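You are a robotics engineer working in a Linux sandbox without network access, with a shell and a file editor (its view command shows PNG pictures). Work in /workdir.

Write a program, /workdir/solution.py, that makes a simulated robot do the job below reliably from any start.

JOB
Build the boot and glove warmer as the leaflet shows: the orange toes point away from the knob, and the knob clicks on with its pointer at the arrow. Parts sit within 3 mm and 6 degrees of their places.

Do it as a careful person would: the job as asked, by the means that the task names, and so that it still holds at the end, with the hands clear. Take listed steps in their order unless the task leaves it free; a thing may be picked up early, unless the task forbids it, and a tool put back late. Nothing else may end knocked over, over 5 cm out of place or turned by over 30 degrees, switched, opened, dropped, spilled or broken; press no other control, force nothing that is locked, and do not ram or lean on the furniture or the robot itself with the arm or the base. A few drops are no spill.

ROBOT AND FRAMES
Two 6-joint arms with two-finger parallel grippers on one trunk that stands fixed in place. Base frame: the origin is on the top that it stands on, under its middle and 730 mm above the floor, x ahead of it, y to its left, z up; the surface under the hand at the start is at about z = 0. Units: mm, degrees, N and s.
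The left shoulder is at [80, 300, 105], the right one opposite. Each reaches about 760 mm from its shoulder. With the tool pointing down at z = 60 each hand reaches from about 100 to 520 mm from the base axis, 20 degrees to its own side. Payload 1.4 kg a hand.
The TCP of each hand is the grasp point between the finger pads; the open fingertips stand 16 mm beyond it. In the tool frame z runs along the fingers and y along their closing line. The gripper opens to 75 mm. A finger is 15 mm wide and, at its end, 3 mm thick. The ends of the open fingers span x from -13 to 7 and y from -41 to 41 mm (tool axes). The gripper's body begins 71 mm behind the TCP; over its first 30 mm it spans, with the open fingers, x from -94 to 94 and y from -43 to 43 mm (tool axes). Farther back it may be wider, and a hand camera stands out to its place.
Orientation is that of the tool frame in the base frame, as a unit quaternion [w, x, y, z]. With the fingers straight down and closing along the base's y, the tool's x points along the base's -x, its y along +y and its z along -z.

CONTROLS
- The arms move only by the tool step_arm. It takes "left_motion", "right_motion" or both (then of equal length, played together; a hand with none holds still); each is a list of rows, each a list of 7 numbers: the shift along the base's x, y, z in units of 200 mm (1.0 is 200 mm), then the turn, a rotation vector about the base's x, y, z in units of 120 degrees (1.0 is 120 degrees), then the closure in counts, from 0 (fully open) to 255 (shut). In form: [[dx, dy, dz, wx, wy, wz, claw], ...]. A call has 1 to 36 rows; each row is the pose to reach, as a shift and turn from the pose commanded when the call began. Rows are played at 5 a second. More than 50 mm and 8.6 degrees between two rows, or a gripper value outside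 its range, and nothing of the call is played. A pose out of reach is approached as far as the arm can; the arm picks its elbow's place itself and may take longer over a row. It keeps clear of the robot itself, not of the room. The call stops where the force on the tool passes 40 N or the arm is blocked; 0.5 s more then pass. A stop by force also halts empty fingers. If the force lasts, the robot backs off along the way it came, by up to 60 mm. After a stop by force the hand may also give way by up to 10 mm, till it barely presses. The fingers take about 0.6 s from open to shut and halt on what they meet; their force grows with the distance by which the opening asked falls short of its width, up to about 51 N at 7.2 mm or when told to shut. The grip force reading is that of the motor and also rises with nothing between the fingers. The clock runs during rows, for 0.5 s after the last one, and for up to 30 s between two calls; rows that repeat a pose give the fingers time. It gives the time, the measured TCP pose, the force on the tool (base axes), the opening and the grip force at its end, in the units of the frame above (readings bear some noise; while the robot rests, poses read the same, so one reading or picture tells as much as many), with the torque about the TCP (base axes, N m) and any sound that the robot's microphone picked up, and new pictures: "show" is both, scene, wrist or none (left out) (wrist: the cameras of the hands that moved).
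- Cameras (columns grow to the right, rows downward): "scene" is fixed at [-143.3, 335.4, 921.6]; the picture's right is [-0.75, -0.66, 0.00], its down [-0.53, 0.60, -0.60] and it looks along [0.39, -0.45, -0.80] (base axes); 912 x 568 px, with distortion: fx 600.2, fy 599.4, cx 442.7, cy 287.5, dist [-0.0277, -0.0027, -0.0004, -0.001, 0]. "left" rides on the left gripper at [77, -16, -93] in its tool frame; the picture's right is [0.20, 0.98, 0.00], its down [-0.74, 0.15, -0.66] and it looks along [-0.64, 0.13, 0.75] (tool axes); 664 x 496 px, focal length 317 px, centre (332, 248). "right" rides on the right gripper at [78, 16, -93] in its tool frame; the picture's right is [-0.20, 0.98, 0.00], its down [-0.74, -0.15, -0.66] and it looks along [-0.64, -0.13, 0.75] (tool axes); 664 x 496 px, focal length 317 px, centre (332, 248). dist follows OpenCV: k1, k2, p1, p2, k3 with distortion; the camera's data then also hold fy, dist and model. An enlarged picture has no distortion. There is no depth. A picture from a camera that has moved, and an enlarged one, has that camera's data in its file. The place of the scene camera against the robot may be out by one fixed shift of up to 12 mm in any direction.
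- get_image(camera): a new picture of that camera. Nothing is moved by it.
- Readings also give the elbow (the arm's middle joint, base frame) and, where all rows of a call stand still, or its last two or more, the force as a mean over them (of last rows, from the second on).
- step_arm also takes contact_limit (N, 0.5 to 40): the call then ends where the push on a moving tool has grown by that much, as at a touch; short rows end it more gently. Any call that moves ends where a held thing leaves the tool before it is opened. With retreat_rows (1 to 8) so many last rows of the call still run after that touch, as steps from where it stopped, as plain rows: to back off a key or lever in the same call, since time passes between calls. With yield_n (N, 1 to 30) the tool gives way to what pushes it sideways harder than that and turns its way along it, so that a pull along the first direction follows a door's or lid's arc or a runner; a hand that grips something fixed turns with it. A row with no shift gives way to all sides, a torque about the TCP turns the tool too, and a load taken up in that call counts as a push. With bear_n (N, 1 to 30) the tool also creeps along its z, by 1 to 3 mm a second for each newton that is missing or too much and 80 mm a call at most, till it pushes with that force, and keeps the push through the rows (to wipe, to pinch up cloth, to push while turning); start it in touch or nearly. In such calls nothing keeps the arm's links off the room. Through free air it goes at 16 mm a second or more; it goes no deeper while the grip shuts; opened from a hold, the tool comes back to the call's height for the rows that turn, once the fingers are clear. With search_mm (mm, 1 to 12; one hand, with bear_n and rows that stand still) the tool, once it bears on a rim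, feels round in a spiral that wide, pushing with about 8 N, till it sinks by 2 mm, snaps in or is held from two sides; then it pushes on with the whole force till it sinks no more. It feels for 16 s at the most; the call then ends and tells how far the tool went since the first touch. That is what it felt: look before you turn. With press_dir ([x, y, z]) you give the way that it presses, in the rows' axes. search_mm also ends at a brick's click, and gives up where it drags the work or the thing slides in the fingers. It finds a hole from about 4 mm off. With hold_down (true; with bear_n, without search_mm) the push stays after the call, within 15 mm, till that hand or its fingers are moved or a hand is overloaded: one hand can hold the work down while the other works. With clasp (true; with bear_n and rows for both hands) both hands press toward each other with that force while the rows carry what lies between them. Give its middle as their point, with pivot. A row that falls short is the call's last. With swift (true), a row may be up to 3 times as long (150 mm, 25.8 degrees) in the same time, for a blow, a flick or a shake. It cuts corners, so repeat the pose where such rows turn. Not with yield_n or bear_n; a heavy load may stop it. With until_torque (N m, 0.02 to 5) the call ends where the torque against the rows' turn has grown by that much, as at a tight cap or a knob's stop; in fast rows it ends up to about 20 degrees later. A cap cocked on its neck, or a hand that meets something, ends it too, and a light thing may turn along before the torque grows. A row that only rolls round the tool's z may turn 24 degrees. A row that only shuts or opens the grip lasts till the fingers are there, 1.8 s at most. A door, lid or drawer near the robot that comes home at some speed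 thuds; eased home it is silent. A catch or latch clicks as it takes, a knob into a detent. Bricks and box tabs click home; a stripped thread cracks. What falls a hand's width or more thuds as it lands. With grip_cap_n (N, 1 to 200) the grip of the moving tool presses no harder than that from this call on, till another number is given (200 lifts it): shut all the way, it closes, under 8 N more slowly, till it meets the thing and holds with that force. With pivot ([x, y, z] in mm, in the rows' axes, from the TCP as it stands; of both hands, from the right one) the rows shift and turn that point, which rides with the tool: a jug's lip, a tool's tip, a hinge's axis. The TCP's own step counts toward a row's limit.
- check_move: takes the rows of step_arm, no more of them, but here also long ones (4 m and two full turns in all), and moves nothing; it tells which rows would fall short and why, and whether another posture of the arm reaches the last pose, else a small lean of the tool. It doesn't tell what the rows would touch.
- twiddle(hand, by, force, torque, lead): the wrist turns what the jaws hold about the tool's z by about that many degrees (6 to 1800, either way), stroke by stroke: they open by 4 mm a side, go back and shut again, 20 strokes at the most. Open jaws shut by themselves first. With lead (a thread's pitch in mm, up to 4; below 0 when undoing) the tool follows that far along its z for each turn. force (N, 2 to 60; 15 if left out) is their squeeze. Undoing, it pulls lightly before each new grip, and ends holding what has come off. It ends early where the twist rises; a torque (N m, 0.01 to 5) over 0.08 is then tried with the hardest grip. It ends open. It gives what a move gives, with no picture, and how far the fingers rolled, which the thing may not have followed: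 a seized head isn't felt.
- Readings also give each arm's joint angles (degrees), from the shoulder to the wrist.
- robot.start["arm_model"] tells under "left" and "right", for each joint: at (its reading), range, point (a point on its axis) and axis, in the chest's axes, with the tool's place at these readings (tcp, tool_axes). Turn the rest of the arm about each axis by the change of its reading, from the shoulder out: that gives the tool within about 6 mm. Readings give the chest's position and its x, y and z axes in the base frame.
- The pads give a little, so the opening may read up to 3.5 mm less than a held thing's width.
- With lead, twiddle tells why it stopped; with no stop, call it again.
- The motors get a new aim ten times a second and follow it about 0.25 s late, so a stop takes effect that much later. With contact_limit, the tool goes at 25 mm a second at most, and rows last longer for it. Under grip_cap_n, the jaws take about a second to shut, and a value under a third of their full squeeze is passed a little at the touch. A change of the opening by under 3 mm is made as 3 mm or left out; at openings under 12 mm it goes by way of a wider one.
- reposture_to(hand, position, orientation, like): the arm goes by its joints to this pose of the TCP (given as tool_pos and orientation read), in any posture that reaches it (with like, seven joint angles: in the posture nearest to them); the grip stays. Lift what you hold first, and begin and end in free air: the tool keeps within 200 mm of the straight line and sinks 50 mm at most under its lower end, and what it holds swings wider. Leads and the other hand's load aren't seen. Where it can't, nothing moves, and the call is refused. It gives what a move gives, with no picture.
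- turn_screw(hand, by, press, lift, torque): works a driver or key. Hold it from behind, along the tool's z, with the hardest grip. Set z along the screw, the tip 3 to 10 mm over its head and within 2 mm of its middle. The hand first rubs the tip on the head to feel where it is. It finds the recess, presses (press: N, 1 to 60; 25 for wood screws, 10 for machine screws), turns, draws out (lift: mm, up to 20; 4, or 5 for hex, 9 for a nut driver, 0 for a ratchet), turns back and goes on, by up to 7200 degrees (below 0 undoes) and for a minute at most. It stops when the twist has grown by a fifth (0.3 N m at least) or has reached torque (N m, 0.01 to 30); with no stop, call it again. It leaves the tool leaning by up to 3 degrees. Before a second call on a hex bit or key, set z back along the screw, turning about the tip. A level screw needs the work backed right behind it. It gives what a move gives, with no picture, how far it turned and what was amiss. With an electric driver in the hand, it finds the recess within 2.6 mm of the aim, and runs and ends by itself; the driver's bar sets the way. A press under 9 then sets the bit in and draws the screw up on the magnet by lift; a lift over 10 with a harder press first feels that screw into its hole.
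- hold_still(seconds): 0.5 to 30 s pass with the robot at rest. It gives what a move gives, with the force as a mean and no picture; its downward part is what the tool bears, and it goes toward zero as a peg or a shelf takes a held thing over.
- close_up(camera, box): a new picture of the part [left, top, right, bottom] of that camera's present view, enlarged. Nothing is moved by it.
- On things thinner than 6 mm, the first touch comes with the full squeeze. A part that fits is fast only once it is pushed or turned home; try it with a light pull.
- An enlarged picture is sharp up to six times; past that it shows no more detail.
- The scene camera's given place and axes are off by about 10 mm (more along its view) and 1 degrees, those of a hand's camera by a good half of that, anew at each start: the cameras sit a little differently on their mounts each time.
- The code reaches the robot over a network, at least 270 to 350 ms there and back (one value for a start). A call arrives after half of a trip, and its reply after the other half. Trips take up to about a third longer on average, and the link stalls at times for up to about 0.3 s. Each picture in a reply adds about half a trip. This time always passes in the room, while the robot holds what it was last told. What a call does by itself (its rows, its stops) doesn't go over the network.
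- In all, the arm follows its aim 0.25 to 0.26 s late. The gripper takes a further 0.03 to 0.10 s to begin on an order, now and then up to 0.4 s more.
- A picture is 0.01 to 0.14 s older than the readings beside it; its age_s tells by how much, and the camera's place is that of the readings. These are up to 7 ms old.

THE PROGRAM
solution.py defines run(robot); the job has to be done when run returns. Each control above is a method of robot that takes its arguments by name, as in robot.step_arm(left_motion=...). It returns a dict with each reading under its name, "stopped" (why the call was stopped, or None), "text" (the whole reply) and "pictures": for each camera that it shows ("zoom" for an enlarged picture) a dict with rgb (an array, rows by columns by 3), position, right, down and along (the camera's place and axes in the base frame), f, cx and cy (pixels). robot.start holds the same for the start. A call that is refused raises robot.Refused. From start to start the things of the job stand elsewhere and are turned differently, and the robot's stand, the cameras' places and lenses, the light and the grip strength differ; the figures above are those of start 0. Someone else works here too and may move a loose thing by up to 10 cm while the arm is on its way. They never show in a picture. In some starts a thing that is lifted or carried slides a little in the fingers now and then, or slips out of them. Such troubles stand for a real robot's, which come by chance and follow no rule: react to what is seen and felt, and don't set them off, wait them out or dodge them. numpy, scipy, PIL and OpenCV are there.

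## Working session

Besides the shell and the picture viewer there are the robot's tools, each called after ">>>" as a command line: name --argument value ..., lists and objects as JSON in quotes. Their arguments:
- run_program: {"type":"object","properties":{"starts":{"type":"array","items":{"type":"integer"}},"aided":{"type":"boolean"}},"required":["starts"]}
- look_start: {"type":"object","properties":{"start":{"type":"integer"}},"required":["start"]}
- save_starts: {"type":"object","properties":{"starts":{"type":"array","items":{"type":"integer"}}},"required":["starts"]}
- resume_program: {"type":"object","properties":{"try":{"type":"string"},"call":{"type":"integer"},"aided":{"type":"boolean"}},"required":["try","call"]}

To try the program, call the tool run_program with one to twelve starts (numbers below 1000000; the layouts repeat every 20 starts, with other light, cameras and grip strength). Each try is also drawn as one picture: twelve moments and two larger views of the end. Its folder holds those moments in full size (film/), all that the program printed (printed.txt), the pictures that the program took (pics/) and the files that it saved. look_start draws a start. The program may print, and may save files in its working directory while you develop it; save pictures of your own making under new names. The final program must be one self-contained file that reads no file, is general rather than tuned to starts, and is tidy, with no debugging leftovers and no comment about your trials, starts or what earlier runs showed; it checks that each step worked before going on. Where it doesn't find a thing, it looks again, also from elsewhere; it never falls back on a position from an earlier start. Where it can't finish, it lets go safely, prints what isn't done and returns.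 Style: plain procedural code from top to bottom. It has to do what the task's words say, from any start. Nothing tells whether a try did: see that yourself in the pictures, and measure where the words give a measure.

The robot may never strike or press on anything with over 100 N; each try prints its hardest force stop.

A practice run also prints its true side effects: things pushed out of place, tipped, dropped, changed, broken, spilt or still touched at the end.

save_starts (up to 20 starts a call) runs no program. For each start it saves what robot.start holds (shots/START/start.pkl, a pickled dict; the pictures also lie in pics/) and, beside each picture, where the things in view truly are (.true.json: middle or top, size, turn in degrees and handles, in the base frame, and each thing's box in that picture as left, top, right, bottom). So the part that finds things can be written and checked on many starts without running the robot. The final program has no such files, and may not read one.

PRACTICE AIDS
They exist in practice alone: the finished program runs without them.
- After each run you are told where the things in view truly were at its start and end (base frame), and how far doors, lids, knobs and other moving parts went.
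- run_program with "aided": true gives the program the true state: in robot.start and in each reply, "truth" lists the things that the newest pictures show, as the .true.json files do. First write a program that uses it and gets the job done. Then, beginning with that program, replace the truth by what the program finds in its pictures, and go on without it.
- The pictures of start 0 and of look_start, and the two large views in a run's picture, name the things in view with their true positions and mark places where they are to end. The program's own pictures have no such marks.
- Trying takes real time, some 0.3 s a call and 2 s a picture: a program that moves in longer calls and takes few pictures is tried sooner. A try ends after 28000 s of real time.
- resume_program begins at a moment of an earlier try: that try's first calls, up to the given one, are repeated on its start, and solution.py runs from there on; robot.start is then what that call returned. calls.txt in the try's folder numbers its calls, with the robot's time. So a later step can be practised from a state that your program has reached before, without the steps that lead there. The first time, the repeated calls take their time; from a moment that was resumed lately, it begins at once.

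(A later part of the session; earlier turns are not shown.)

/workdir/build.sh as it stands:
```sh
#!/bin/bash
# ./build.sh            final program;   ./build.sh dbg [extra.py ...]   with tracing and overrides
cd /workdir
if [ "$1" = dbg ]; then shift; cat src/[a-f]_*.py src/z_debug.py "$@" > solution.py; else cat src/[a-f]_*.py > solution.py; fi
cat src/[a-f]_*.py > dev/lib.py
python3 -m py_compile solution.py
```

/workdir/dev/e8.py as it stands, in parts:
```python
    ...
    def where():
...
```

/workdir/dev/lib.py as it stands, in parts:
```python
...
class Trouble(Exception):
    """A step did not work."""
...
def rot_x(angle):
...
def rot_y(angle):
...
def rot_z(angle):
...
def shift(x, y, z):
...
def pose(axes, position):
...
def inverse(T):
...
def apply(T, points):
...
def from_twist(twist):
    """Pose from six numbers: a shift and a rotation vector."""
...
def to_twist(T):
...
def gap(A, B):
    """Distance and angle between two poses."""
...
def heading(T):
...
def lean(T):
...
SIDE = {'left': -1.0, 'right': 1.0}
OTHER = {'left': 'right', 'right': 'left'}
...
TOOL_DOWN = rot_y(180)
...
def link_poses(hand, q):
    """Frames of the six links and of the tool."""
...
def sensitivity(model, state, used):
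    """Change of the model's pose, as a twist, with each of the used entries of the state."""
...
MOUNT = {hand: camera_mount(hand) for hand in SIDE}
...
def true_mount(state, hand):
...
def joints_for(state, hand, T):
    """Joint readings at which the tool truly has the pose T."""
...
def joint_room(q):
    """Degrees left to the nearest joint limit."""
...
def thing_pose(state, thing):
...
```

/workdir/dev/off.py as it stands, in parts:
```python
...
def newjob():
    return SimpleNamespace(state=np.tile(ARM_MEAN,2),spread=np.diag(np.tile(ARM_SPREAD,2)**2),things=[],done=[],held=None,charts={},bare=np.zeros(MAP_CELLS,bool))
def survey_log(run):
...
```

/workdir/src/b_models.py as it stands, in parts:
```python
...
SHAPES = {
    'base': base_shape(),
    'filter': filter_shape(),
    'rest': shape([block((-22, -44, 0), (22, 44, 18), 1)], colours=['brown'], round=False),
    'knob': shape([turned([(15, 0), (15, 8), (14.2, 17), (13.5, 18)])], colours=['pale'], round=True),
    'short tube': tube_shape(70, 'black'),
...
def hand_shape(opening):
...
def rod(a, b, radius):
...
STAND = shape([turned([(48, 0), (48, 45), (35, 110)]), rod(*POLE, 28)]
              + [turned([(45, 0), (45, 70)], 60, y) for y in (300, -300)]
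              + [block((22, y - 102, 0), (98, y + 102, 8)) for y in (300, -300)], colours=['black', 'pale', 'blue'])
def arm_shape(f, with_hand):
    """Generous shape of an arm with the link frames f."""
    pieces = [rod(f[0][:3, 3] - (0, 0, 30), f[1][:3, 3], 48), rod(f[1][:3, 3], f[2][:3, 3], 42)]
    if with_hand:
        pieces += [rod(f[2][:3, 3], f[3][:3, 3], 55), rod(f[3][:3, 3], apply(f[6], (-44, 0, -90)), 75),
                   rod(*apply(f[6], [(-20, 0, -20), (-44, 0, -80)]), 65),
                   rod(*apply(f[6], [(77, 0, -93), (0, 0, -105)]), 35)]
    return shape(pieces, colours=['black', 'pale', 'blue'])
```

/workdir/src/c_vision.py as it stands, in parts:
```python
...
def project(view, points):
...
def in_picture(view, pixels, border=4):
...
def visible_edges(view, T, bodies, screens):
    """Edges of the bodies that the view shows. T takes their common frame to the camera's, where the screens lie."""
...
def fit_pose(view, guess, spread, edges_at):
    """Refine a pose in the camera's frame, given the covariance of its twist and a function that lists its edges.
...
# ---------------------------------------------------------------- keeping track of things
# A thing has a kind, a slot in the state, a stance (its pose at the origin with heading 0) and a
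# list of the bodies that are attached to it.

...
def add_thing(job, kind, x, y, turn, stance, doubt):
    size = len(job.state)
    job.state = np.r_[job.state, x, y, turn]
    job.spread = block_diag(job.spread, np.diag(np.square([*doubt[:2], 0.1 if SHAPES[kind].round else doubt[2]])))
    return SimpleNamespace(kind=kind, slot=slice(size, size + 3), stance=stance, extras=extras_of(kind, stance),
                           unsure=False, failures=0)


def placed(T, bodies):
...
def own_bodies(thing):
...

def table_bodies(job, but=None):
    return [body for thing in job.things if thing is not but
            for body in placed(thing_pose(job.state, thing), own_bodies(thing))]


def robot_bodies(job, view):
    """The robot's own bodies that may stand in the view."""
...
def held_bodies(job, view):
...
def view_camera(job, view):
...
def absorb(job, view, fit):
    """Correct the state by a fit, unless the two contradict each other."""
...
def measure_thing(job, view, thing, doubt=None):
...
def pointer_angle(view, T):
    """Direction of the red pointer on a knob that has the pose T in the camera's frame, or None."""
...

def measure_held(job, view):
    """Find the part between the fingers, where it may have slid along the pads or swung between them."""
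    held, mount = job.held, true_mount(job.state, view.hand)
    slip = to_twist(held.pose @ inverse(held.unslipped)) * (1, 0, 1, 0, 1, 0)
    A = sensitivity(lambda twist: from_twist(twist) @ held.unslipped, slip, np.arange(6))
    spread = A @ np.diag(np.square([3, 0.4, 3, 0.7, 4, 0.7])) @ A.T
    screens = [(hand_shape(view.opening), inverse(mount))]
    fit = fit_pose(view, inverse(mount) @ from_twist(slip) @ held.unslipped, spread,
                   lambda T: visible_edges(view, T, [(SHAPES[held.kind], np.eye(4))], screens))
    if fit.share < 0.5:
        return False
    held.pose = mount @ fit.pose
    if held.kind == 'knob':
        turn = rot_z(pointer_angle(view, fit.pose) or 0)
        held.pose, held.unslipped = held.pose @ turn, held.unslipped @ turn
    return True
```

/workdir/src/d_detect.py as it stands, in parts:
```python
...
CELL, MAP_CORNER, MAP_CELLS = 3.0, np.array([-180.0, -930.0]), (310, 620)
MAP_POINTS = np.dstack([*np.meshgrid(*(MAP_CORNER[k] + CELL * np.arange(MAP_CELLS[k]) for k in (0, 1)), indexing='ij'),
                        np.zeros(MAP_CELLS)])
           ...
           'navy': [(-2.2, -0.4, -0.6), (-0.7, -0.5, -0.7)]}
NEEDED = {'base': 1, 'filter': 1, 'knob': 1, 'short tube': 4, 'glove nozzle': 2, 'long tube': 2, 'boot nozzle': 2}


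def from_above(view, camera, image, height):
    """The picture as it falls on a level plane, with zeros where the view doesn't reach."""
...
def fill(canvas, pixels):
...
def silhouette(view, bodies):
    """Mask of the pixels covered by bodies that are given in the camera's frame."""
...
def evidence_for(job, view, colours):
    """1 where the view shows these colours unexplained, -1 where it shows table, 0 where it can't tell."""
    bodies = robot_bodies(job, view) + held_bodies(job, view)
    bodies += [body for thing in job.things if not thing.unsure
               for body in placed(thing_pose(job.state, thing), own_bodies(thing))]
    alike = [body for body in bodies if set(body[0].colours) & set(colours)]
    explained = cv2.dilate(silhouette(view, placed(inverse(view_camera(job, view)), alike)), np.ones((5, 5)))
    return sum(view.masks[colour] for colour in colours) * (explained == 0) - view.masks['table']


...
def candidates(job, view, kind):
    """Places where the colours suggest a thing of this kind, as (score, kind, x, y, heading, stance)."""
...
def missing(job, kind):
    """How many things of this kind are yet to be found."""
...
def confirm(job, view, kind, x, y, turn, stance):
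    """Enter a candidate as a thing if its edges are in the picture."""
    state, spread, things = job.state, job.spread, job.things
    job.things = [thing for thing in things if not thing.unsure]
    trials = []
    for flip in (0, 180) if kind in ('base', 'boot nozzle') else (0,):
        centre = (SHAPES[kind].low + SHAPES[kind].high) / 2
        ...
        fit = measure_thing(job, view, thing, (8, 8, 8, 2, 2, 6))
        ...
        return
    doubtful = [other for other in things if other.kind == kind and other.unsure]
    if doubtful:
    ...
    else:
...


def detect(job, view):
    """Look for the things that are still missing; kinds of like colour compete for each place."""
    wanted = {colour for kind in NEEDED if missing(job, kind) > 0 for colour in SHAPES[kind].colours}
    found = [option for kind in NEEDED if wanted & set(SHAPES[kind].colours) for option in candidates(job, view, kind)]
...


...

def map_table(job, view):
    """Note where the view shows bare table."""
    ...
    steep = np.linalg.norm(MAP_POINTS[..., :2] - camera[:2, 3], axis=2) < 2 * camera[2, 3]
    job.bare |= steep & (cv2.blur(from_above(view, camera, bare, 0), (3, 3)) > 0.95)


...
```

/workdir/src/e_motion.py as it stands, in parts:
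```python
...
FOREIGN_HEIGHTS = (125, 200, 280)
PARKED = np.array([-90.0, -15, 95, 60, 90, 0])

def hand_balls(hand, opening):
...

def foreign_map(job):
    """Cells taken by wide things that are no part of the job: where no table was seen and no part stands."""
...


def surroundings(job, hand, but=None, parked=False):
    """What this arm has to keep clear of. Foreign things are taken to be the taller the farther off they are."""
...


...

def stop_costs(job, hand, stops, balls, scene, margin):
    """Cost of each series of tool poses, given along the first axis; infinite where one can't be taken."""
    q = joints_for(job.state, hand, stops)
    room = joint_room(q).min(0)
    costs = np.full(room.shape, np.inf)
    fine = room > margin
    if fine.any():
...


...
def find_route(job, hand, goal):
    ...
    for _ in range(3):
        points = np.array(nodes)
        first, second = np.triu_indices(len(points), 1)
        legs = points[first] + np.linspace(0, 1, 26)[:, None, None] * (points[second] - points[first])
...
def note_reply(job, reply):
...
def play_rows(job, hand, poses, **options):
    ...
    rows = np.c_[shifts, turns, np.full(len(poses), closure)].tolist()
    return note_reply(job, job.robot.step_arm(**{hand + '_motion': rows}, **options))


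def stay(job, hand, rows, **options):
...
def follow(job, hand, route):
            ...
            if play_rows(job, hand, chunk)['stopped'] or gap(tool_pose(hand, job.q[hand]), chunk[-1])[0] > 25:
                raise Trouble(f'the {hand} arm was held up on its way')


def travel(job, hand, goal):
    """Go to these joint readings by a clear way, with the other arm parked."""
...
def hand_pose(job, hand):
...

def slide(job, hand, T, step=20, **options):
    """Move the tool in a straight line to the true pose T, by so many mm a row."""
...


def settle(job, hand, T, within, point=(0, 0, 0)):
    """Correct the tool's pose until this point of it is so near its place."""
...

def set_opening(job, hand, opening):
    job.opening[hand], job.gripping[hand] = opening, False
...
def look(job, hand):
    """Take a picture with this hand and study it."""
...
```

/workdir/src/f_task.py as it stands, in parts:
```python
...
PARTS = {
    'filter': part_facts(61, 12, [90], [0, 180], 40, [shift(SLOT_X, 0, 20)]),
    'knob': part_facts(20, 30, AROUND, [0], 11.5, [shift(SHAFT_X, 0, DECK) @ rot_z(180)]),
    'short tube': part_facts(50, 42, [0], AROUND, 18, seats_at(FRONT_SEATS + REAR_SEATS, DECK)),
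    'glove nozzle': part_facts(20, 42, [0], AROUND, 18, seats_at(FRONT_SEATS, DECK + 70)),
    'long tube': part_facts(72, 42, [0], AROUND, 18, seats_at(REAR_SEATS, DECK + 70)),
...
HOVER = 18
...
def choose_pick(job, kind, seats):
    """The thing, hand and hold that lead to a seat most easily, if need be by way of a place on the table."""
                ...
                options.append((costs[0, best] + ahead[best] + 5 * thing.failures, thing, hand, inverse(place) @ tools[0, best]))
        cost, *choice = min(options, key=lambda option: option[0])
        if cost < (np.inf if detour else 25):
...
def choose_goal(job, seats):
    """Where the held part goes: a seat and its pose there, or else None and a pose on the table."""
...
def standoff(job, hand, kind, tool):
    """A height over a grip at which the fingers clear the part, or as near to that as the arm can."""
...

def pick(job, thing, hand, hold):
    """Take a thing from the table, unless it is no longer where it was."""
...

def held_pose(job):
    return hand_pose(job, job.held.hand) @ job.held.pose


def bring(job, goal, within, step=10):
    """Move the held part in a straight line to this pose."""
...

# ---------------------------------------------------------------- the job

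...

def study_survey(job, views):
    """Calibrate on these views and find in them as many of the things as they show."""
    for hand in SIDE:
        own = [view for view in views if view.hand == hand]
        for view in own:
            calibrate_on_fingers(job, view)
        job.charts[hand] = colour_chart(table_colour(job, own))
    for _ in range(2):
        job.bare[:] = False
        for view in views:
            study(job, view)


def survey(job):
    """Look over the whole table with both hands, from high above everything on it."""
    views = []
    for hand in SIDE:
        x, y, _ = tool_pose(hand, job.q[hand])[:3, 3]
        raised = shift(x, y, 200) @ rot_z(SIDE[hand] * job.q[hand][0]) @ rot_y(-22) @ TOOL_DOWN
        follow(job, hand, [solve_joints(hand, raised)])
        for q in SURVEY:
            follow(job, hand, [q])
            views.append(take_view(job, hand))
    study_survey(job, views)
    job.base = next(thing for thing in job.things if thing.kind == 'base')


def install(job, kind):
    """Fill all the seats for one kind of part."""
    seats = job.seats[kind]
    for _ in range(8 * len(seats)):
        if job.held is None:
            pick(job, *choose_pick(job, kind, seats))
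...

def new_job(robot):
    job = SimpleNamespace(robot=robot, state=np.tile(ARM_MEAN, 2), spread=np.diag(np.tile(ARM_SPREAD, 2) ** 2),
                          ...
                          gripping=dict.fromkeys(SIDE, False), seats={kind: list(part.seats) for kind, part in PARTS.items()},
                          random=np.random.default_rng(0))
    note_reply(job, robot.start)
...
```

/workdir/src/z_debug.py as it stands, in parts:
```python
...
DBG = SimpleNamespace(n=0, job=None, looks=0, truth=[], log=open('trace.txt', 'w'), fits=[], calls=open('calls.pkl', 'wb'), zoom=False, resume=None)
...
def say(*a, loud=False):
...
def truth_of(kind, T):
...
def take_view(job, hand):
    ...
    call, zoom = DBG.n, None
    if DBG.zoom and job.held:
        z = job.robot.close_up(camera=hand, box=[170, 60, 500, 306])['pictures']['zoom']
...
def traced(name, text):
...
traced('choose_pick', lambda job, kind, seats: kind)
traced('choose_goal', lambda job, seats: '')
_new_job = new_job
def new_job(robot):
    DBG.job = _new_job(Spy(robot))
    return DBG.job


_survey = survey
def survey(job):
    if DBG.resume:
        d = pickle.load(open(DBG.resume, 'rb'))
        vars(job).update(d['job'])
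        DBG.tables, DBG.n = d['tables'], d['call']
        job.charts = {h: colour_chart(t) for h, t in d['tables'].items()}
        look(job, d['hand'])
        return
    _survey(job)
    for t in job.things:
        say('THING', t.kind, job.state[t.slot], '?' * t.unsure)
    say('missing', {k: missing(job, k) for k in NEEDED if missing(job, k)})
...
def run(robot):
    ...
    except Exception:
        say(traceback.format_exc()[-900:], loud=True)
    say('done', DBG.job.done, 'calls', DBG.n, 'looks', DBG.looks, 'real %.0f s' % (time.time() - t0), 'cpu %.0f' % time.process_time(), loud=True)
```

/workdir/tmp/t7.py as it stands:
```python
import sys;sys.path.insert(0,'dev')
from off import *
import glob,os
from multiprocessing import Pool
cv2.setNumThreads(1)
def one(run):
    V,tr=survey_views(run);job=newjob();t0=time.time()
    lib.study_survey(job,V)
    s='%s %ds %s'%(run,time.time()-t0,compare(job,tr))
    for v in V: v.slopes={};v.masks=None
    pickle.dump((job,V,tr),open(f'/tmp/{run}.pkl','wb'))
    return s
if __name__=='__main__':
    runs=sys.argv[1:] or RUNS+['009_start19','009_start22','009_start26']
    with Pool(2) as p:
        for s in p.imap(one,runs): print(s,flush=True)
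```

```bash
cd /workdir && python3 - <<'EOF'
import re
def sub(path, old, new):
    s=open(path).read()
    assert s.count(old)==1, (path, old[:60], s.count(old))
    open(path,'w').write(s.replace(old,new))
def between(path, a, b, new):
    s=open(path).read(); i=s.index(a); j=s.index(b,i) if b else len(s)
    open(path,'w').write(s[:i]+new+s[j:])

# ---- vision
sub('src/c_vision.py', '''# A thing has a kind, a slot in the state, a stance (its pose at the origin with heading 0) and a
# list of the bodies that are attached to it.''','''# A thing has a kind, a slot in the state, a stance (its pose at the origin with heading 0) and a
# list of the bodies that are attached to it. It is unsure until it is seen from near or from two sides.''')
sub('src/c_vision.py','unsure=False, failures=0)','unsure=True, eye=None, failures=0)')
between('src/c_vision.py','def measure_held(job, view):',None,'''def measure_held(job, view):
    """Find the part between the fingers, where it may have slid along the pads or swung between them."""
    held, mount = job.held, true_mount(job.state, view.hand)
    screens = [(hand_shape(view.opening), inverse(mount))] + placed(inverse(view_camera(job, view)), table_bodies(job))
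    fits = []
    for looseness in (1, 3, 6):
        slip = to_twist(held.pose @ inverse(held.unslipped)) * (1, 0, 1, 0, 1, 0)
        A = sensitivity(lambda twist: from_twist(twist) @ held.unslipped, slip, np.arange(6))
        spread = A @ np.diag(np.square([2 * looseness, 0.4, 2 * looseness, 0.7, 3 * looseness, 0.7])) @ A.T
        fits.append(fit_pose(view, inverse(mount) @ from_twist(slip) @ held.unslipped, spread,
                             lambda T: visible_edges(view, T, [(SHAPES[held.kind], np.eye(4))], screens)))
        if fits[-1].share > 0.8:
            break
    fit = max(fits, key=lambda fit: fit.share - 0.05 * fits.index(fit))
    held.seen = fit.share > 0.5
    if held.seen:
        held.pose = mount @ fit.pose
        if held.kind == 'knob':
            turn = rot_z(pointer_angle(view, fit.pose) or 0)
            held.pose, held.unslipped = held.pose @ turn, held.unslipped @ turn


def measure_seated(job, view, kind, seat):
    """Pose of a fitted part against its seat on the base, or None if the view doesn't show it there."""
    back, base = inverse(view_camera(job, view)), thing_pose(job.state, job.base)
    others = [body for body in table_bodies(job) if gap(body[1], base @ seat)[0] > 1]
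    screens = placed(back, robot_bodies(job, view) + others)
    fit = fit_pose(view, back @ base @ seat, np.diag(np.square([0.6, 0.6, 3, 1.5, 1.5, 3])),
                   lambda T: visible_edges(view, T, [(SHAPES[kind], np.eye(4))], screens))
    if fit.share < 0.5:
        return None
    turn = pointer_angle(view, fit.pose) if kind == 'knob' else None
    return inverse(back @ base @ seat) @ fit.pose @ rot_z(turn or 0)
''')
sub('src/c_vision.py','''    fit = max(fits, key=lambda fit: fit.share - 0.05 * fits.index(fit))''','''    fit = fits[np.argmax([fit.share - 0.05 * number for number, fit in enumerate(fits)])]''')

# ---- detection
between('src/d_detect.py',"    doubtful = [other for other in things",'def map_table','''    thing.eye = view_camera(job, view)[:3, 3]
    thing.unsure = np.linalg.norm(fit.pose[:3, 3]) > NEAR
    for old in things:
        if old.kind == kind and old.unsure and (old is job.base or apart(job, old, thing) < 45):
            old.slot, old.stance, old.eye, old.unsure = thing.slot, stance, thing.eye, thing.unsure
            return
    job.things.append(thing)


def middle_of(job, thing):
    return apply(thing_pose(job.state, thing), (SHAPES[thing.kind].low + SHAPES[thing.kind].high) / 2)


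def apart(job, thing, other):
    return np.linalg.norm((middle_of(job, thing) - middle_of(job, other))[:2])


def detect(job, view, seen):
    """Look for the things that are still missing; kinds of like colour compete for each place."""
    wanted = {colour for kind in NEEDED if missing(job, kind) > 0 for colour in SHAPES[kind].colours}
    found = [option for kind in NEEDED if wanted & set(SHAPES[kind].colours) for option in candidates(job, view, kind)]
    known = [thing for thing in job.things if thing not in seen]
    for _, kind, x, y, turn, stance in sorted(found, key=lambda option: -option[0]):
        middle = apply(shift(x, y, 0) @ rot_z(turn) @ stance, (SHAPES[kind].low + SHAPES[kind].high) / 2)
        taken = [middle_of(job, thing) for thing in job.things if not thing.unsure or thing not in known]
        if missing(job, kind) > 0 and all(np.linalg.norm((middle - other)[:2]) > 33 for other in taken):
            confirm(job, view, kind, x, y, turn, stance)


def track(job, view, thing):
    """Measure a known thing again. Returns whether it was seen in its place."""
    camera = view_camera(job, view)
    form, T = SHAPES[thing.kind], inverse(camera) @ thing_pose(job.state, thing)
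    own = silhouette(view, [(form, T)]) > 0
    if own.sum() < 150 or np.linalg.norm(T[:3, 3]) > 620:
        return False
    fit = measure_thing(job, view, thing)
    others = robot_bodies(job, view) + table_bodies(job, thing) + held_bodies(job, view)
    others += placed(thing_pose(job.state, thing), thing.extras)
    clear = own & (silhouette(view, placed(inverse(camera), others)) == 0)
    if clear.sum() < 100:
        return False
    coloured = sum(view.masks[colour][clear].mean() for colour in form.colours)
    if fit.share > 0.6 and fit.count > 16 and coloured > 0.35 and absorb(job, view, fit):
        if np.linalg.norm(T[:3, 3]) < NEAR or np.linalg.norm(camera[:3, 3] - thing.eye) > 60:
            thing.unsure = False
        if thing.kind == 'knob':
            job.state[thing.slot][2] += pointer_angle(view, fit.pose) or 0
        return True
    corners = project(view, apply(T, form.pieces[0].points))
    if clear.sum() > 0.5 * own.sum() and in_picture(view, corners).mean() > 0.7 and coloured < 0.5:
        thing.unsure = True
        if view.masks['table'][clear].mean() > 0.7 and thing is not job.base:
            forget(job, thing)
    return False


def forget(job, thing):
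    job.lost = middle_of(job, thing)[:2]
    job.things.remove(thing)


''')
sub('src/d_detect.py','''    detect(job, view)
    map_table(job, view)
''','''    detect(job, view, seen)
    for number, thing in list(enumerate(job.things))[::-1]:
        twin = any(other.kind == thing.kind and apart(job, thing, other) < 25 for other in job.things[:number])
        if twin or thing.unsure and missing(job, thing.kind) <= 0:
            job.things.remove(thing)
    map_table(job, view)
''')
sub('src/d_detect.py',"'long tube': 2, 'boot nozzle': 2}\n","'long tube': 2, 'boot nozzle': 2}\nNEAR = 330\n")
sub('src/d_detect.py','''    job.bare |= steep & (cv2.blur(from_above(view, camera, bare, 0), (3, 3)) > 0.95)''','''    view.bare = steep & (cv2.blur(from_above(view, camera, bare, 0), (3, 3)) > 0.95)
    job.bare |= view.bare''')

# ---- motion
sub('src/e_motion.py','PARKED = np.array([-90.0, -15, 95, 60, 90, 0])','PARKED = np.array([-95.0, 0, 80, 64, 90, 0])')
sub('src/b_models.py',"        pieces += [rod(f[2][:3, 3], f[3][:3, 3], 55),","        pieces += [rod(f[2][:3, 3], f[3][:3, 3], 68),")
sub('src/e_motion.py','''    room = joint_room(q).min(0)
    costs = np.full(room.shape, np.inf)
''','''    room = np.where(refused(job, hand, q), -99, joint_room(q)).min(0)
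    costs = np.full(room.shape, np.inf)
''')
sub('src/e_motion.py','def stop_costs(','''def refused(job, hand, q):
    """Whether these joint readings are close to some that the arm has failed to reach."""
    return np.any(np.abs(q[..., None, :] - job.refused[hand]).max(-1) < 10, axis=-1)


def refuse(job, hand, q):
    job.refused[hand] = np.vstack([job.refused[hand], q])
    raise Trouble(f'the {hand} arm was held up on its way')


def stop_costs(''')
sub('src/e_motion.py','''        points = np.array(nodes)
''','''        points = np.array(nodes[:2] + [q for q in nodes[2:] if not refused(job, hand, q)])
''')
sub('src/e_motion.py','''    return note_reply(job, job.robot.step_arm(**{hand + '_motion': rows}, **options))
''','''    reply = note_reply(job, job.robot.step_arm(**{hand + '_motion': rows}, **options))
    if job.held and reply[job.held.hand + '_grip_width'] < job.held.width - 6:
        kind, job.lost, job.held = job.held.kind, held_pose(job)[:2, 3], None
        job.fallen.add(kind)
        raise Trouble(f'the {kind} slipped out of the fingers')
    return reply
''')
sub('src/e_motion.py','''                raise Trouble(f'the {hand} arm was held up on its way')


def travel''','''                refuse(job, hand, goal)


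def travel''')
sub('src/e_motion.py','def slide(','''def held_pose(job):
    return hand_pose(job, job.held.hand) @ job.held.pose


def slide(''')
between('src/e_motion.py','def settle(','def set_opening','''def reach(job, hand, T, within, step, point=(0, 0, 0)):
    """Slide the tool to the pose T and correct it until this point of it is so near its place."""
    for _ in range(5):
        slide(job, hand, T, step)
        now = hand_pose(job, hand)
        if np.linalg.norm((apply(now, point) - apply(T, point)) * (1, 1, 0.4)) < within and gap(now, T)[1] < 0.5 + within:
            return
    if gap(now, T)[0] > 5:
        refuse(job, hand, joints_for(job.state, hand, T))


''')
open('src/e_motion.py','a').write('''

def look_at(job, spot):
    """Look steeply down at a point from close by, with the hand that can do so best."""
    count, options = 1500, []
    turns = rot_z(job.random.uniform(0, 360, count)) @ rot_x(job.random.uniform(-30, 30, count)) @ rot_y(
        job.random.uniform(-10, 50, count)) @ TOOL_DOWN
    sights = np.c_[job.random.uniform((-0.5, -0.45), (0.5, -0.3), (count, 2)), np.ones(count)]
    sights *= job.random.uniform(210, 290, (count, 1))
    for hand in [OTHER[job.held.hand]] if job.held else SIDE:
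        targets = apply(true_mount(job.state, hand), sights)
        tools = shift(*(spot - np.einsum('nij,nj->ni', turns[:, :3, :3], targets)).T) @ turns
        rays = apply(tools, MOUNT[hand][:3, 3]) - spot
        slant = np.degrees(np.arccos(rays[:, 2] / np.linalg.norm(rays, axis=1)))
        costs = stop_costs(job, hand, tools[None], hand_balls(hand, 75), surroundings(job, hand, parked=True), 6)
        costs += 0.1 * slant + 0.2 * np.maximum(175 - tools[:, 2, 3], 0)
        options.append((costs.min(), hand, tools[costs.argmin()]))
    cost, hand, tool = min(options, key=lambda option: option[0])
    if cost == np.inf:
        return None
    job.opening[hand], job.gripping[hand] = 75, False
    travel(job, hand, joints_for(job.state, hand, tool))
    return look(job, hand)


def find_all(job):
    """Look round until every thing is surely placed: first where one was last known, then where no table was seen."""
    x, y = MAP_POINTS[..., 0], MAP_POINTS[..., 1]
    unsearched = (x > -80) & (x < 540) & (abs(y) < 800) & ~foreign_map(job) & (footprints([(STAND, np.eye(4))], 0) == 0)
    for _ in range(40):
        if not any(missing(job, kind) > 0 for kind in NEEDED):
            job.lost = None
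            return
        doubtful = [thing for thing in job.things if thing.unsure and thing.eye is not None]
        promise = 1 + 30.0 * ~job.bare
        if job.lost is not None:
            promise += 300 * np.exp(-np.hypot(x - job.lost[0], y - job.lost[1]) / 60)
        promise *= unsearched & (footprints(table_bodies(job), 6) == 0)
        best = cv2.GaussianBlur(promise, (0, 0), 8).argmax()
        spot = middle_of(job, doubtful[0]) if doubtful else np.array([x.flat[best], y.flat[best], 25])
        view = look_at(job, spot)
        if doubtful and doubtful[0].unsure and doubtful[0] in job.things:
            if doubtful[0] is job.base:
                job.lost, job.base.eye = spot[:2], None
            else:
                forget(job, doubtful[0])
        elif not doubtful:
            unsearched &= np.hypot(x - spot[0], y - spot[1]) > 45
            unsearched &= ~view.bare if view else True
    raise Trouble('not found: ' + ', '.join(kind for kind in NEEDED if missing(job, kind) > 0))
''')
between('src/e_motion.py','def foreign_map','def surroundings','''def footprints(bodies, margin):
    """Map of the cells under these bodies, or within so many cells of them."""
    covered = np.zeros(MAP_CELLS, np.uint8)
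    for form, T in bodies:
        for part in form.pieces:
            fill(covered, (apply(T, part.points)[:, 1::-1] - MAP_CORNER[::-1]) / CELL)
    return cv2.dilate(covered, cv2.getStructuringElement(cv2.MORPH_ELLIPSE, (2 * margin + 1,) * 2))


def foreign_map(job):
    """Cells taken by wide things that are no part of the job: where no table was seen and no part stands."""
    unknown = ~job.bare & (MAP_POINTS[..., 0] > 170) & (footprints(table_bodies(job), 8) == 0)
    unknown = cv2.morphologyEx(unknown.astype(np.uint8), cv2.MORPH_CLOSE, np.ones((5, 5)))
    return cv2.morphologyEx(unknown, cv2.MORPH_OPEN, np.ones((25, 25))) > 0


''')
sub('src/d_detect.py',"np.linalg.norm(camera[:3, 3] - thing.eye) > 60:","thing.eye is None or np.linalg.norm(camera[:3, 3] - thing.eye) > 60:")

# ---- task
between('src/f_task.py','def pick(job','# ---------------------------------------------------------------- the job','''def shut(job, hand, kind):
    """Close the fingers. Returns the opening if it is that of this kind of part."""
    job.gripping[hand] = True
    width = stay(job, hand, 5)[hand + '_grip_width']
    return width if -4.5 < width - PARTS[kind].width < 2 else None


def pick(job, thing, hand, hold):
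    """Take a thing from the table, unless it is no longer where it was."""
    kind, part = thing.kind, PARTS[thing.kind]
    planned = thing_pose(job.state, thing)
    height = standoff(job, hand, kind, planned @ hold)
    job.opening[hand], job.gripping[hand] = part.opening, False
    travel(job, hand, joints_for(job.state, hand, shift(0, 0, height) @ planned @ hold))
    for height in (height - 18, 0):
        seen = look(job, hand).seen
        if thing not in seen or gap(planned, thing_pose(job.state, thing))[0] > 12:
            thing.unsure |= thing not in seen
            thing.failures += 1
            return
        reach(job, hand, shift(0, 0, height) @ thing_pose(job.state, thing) @ hold, 1.5, 15)
    look(job, hand)
    grip = inverse(hand_pose(job, hand)) @ thing_pose(job.state, thing)
    width = shut(job, hand, kind)
    if width is None:
        thing.failures += 1
        let_go(job, hand, kind)
        return
    if thing.extras:
        thing.kind, thing.stance, thing.extras = 'rest', np.eye(4), []
    else:
        job.things.remove(thing)
    grip = from_twist(to_twist(grip @ hold) * (1, 0, 1, 0, 1, 0)) @ inverse(hold)
    job.held = SimpleNamespace(kind=kind, hand=hand, width=width, pose=grip, unslipped=inverse(hold), seen=False)
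    job.opening[hand] = part.width
    slide(job, hand, shift(0, 0, part.depth + HOVER) @ hand_pose(job, hand), 12)
    look(job, hand)


def let_go(job, hand, kind):
    job.held = None
    set_opening(job, hand, PARTS[kind].opening)
    tool = hand_pose(job, hand)
    slide(job, hand, shift(0, 0, standoff(job, hand, kind, tool)) @ tool, 15)


def bring(job, goal, within, step=10):
    """Move the held part in a straight line to this pose."""
    reach(job, job.held.hand, goal @ inverse(job.held.pose), within, step, job.held.pose[:3, 3])


def carry(job, goal):
    travel(job, job.held.hand, joints_for(job.state, job.held.hand, goal @ inverse(job.held.pose)))
    look(job, job.held.hand)


def press(job, force, rows, **options):
    """Push the held part straight down."""
    stay(job, job.held.hand, rows, bear_n=force, press_dir=[0, 0, -1], **options)


def set_down(job, goal):
    hand, kind = job.held.hand, job.held.kind
    carry(job, shift(0, 0, PARTS[kind].depth + HOVER) @ goal)
    bring(job, shift(0, 0, 8) @ goal, 1.5)
    look(job, hand)
    bring(job, shift(0, 0, 2) @ goal, 1.5, 4)
    press(job, 2, 6)
    place = held_pose(job)
    thing = add_thing(job, kind, *place[:2, 3], heading(place), np.eye(4), (3, 3, 3))
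    thing.unsure = False
    job.things.append(thing)
    let_go(job, hand, kind)
    look(job, hand)


def in_place(error, kind):
    """Whether a part that is off its seat by this pose counts as home."""
    return error[2, 3] < 1.8 and lean(error) < 4 and (len(PARTS[kind].turns) > 2 or abs(heading(error)) < 4)


def push_home(job, seat):
    """Put the held part on its seat, given in the base's frame, and let go of it. Returns whether it is home."""
    hand, kind = job.held.hand, job.held.kind
    part = PARTS[kind]

    def above(height):
        return thing_pose(job.state, job.base) @ shift(0, 0, height) @ seat

    def error():
        return inverse(above(0)) @ held_pose(job)

    planned = above(0)
    carry(job, above(part.depth + HOVER))
    for _ in range(6):
        if job.base.unsure or gap(planned, above(0))[0] > 12 or not job.held.seen:
            return False
        bring(job, above(part.depth + 7), 1.0)
        look(job, hand)
        bring(job, above(part.depth + 3), 0.6, 3)
        press(job, 8, 8)
        if error()[2, 3] > part.depth - 3:
            press(job, 16, 5)
        if error()[2, 3] > part.depth - 3:
            press(job, 16, 5, search_mm=3)
        if error()[2, 3] < part.depth - 3:
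            press(job, 16, 8)
            press(job, 28, 8)
        press(job, 1, 12)
        look(job, hand)
        if in_place(error(), kind):
            break
        slide(job, hand, shift(0, 0, part.depth + 12 - error()[2, 3]) @ hand_pose(job, hand), 6)
        look(job, hand)
    else:
        return False
    job.base.extras.append((SHAPES[kind], seat))
    job.done.append(kind)
    let_go(job, hand, kind)
    measure_seated(job, look(job, hand), kind, seat)
    return True


''')
between('src/f_task.py','    study_survey(job, views)\n    job.base','def new_job','''    study_survey(job, views)
    find_all(job)
    job.base = next(thing for thing in job.things if thing.kind == 'base')


def advance(job, kind):
    """Take the next step with a part of this kind."""
    seats = job.seats[kind]
    find_all(job)
    if job.held is None:
        pick(job, *choose_pick(job, kind, seats))
        return
    number, goal = choose_goal(job, seats)
    if number is None:
        set_down(job, goal)
    elif push_home(job, inverse(thing_pose(job.state, job.base)) @ goal):
        del seats[number]


def install(job, kind):
    """Fill all the seats for one kind of part."""
    for _ in range(10 * len(job.seats[kind])):
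        try:
            advance(job, kind)
        except Trouble as trouble:
            print(f'{kind}: {trouble}')
        if not job.seats[kind]:
            return
    raise Trouble(f'a {kind} could not be fitted')


''')
sub('src/f_task.py','''                          random=np.random.default_rng(0))''','''                          refused={hand: np.zeros((0, 6)) for hand in SIDE}, lost=None, fallen=set(),
                          random=np.random.default_rng(0))''')
sub('src/f_task.py','''            install(job, kind)
''','''            install(job, kind)
    for hand in SIDE:
        travel(job, hand, PARKED)
''')
sub('src/f_task.py','''        cost, *choice = min(options, key=lambda option: option[0])''','''        cost, *choice = min(options, key=lambda option: option[0], default=[np.inf])''')
sub('dev/off.py',"things=[],done=[],held=None,","things=[],done=[],held=None,base=None,lost=None,fallen=set(),refused={h:np.zeros((0,6)) for h in SIDE},")
EOF
./build.sh dbg; OMP_NUM_THREADS=1 OPENBLAS_NUM_THREADS=1 python3 tmp/t7.py; python3 -c "
import sys;sys.path.insert(0,'dev')
from off import *
print([T[:3,3] for T in link_poses('left',PARKED)])"
```

```text
[array([ 60. , 300. , 104.9]), array([ 58.3, 319.9, 104.9]), array([ 58.3, 319.9, 368.9]), array([ 38.1, 549.9, 470.5]), array([ 34.3, 593.2, 410.7]), array([ 34.3, 593.2, 410.7]), array([ 28.9, 655.2, 250.3])]multiprocessing.pool.RemoteTraceback: 
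"""
Traceback (most recent call last):
  File "/workdir/tmp/t7.py", line 9, in one
    s='%s %ds %s'%(run,time.time()-t0,compare(job,tr))
                                      ~~~~~~~^^^^^^^^
  File "/workdir/dev/off.py", line 44, in compare
    d,i=min(c);used.append(i);t=job.things[i];s+=' %s%s:%.0f'%(p.kind[:2],'?'*t.unsure,d)
                                                                          ~~~^~~~~~~~~
TypeError: can't multiply sequence by non-int of type 'numpy.bool'
"""

The above exception was the direct cause of the following exception:

Traceback (most recent call last):
  File "/workdir/tmp/t7.py", line 16, in <module>
    for s in p.imap(one,runs): print(s,flush=True)
             ~~~~~~^^^^^^^^^^
TypeError: can't multiply sequence by non-int of type 'numpy.bool'
```

```bash
cd /workdir && sed -i "s/'?'\*t.unsure/'?'*int(t.unsure)/" dev/off.py && sed -i "s/'?' \* t.unsure/'?' * int(t.unsure)/" src/z_debug.py && python3 - <<'EOF'
s=open('src/z_debug.py').read()
s=s.replace('''traced('choose_goal', lambda job, seats: '')
''','''traced('choose_goal', lambda job, seats: '')
traced('look_at', lambda job, spot: '%s missing %s' % (spot, {k: missing(job, k) for k in NEEDED if missing(job, k)}))
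_measure_seated = measure_seated
def measure_seated(job, view, kind, seat):
    e = _measure_seated(job, view, kind, seat)
    say('SEATED', kind, None if e is None else to_twist(e), '%.2f/%d' % (DBG.fits[-1].share, DBG.fits[-1].count), truth_of(kind, thing_pose(job.state, job.base) @ seat))
    return e


_advance = advance
def advance(job, kind):
    try:
        _advance(job, kind)
    except Trouble as t:
        say('TROUBLE c%d' % DBG.n, t)
        raise


''')
s=s.replace('''        say(traceback.format_exc()[-900:], loud=True)''','''        say(traceback.format_exc())
        print(traceback.format_exc()[-330:])''')
s=s.replace("if DBG.zoom and job.held:","if DBG.zoom and job.held and DBG.zoom(job):")
open('src/z_debug.py','w').write(s)
EOF
./build.sh dbg; OMP_NUM_THREADS=1 OPENBLAS_NUM_THREADS=1 python3 tmp/t7.py
```

```text
006_start23 19s  sh:9 sh:8 sh:8 sh:9 lo:7 bo:5/2 gl:3 lo:8 bo:9/-0 gl:9 fi?:6/1 kn:10 ba:7/0 FALSE[filter [501.  -75.7  98.5]]
006_start24 15s  sh:7 sh:8 sh:9 sh?:7 lo:8 gl?:6 lo:7 bo:9/-1 gl?:8 fi:6/-0 kn:9 ba:8/0 bo:5/1
006_start27 16s  sh:7 sh:5 sh:2 sh:0 lo:11 bo:9/1 gl:9 lo:3 bo:0/-0 gl:2 fi:7/1 kn:4 ba:6/1
006_start31 17s  sh:6 sh?:6 sh:5 sh:5 lo:6 bo?:2/1 gl:6 lo:3 bo:1/-2 gl:2 fi:4/-1 kn:3 ba:3/-1
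006_start35 10s  sh:4 sh:5 sh:6 sh:4 lo:6 bo:4/-0 gl:5 lo:5 bo:8/1 gl:5 fi:5/1 kn:4 ba:5/0
006_start38 15s  sh:6 sh:3 sh:6 sh:9 lo:5 bo:8/-1 gl:4 lo:7 bo:6/-0 gl:6 fi:7/0 kn:6 ba:6/0
006_start19 18s  sh:1 sh:6 sh:12 sh:11 lo:4 bo?:6/-2 gl:1 lo?:6 bo:9/2 gl:6 fi:4/-1 kn:9 ba:7/-1
006_start0 15s  sh:4 sh:3 sh:12 sh:10 lo:3 bo:5/0 gl:2 lo:10 bo:11/1 gl:9 fi:2/1 kn:11 ba:5/1
009_start19 14s  sh:3 sh:9 sh:17 sh:14 lo:7 bo?:8/-2 gl:3 lo:9 bo:14/2 gl:10 fi:7/-1 kn:14 ba:10/-1
009_start22 13s  sh:2 sh:3 sh:2 sh:1 lo:1 bo:2/1 gl:3 lo:1 bo:2/-1 gl:0 fi:3/1 kn?:2 ba:1/0
009_start26 19s  sh:3 sh?:5 sh:5 sh:2 lo:2 bo:2/-0 gl:2 lo:3 bo:3/1 gl:4 fi?:3/0 kn:3 ba:4/0 FALSE[filter [528.3 -63.   10.7]]
```

```bash
cd /workdir && python3 - <<'EOF'
def sub(path, old, new):
    s=open(path).read()
    assert s.count(old)==1, (path, old[:60], s.count(old))
    open(path,'w').write(s.replace(old,new))
sub('src/c_vision.py','''def table_bodies(job, but=None):
    return [body for thing in job.things if thing is not but
''','''def table_bodies(job, but=None, doubtful=True):
    return [body for thing in job.things if thing is not but and (doubtful or not thing.unsure)
''')
sub('src/d_detect.py','''    bodies = robot_bodies(job, view) + held_bodies(job, view)
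    bodies += [body for thing in job.things if not thing.unsure
               for body in placed(thing_pose(job.state, thing), own_bodies(thing))]
''','''    bodies = robot_bodies(job, view) + held_bodies(job, view) + table_bodies(job, doubtful=False)
''')
sub('src/e_motion.py','(footprints(table_bodies(job), 8) == 0)','(footprints(table_bodies(job, doubtful=False), 8) == 0)')
EOF
echo "DBG.zoom = lambda job: True" > dev/zoom.py; ./build.sh dbg dev/zoom.py
```

```text
(no output)
```

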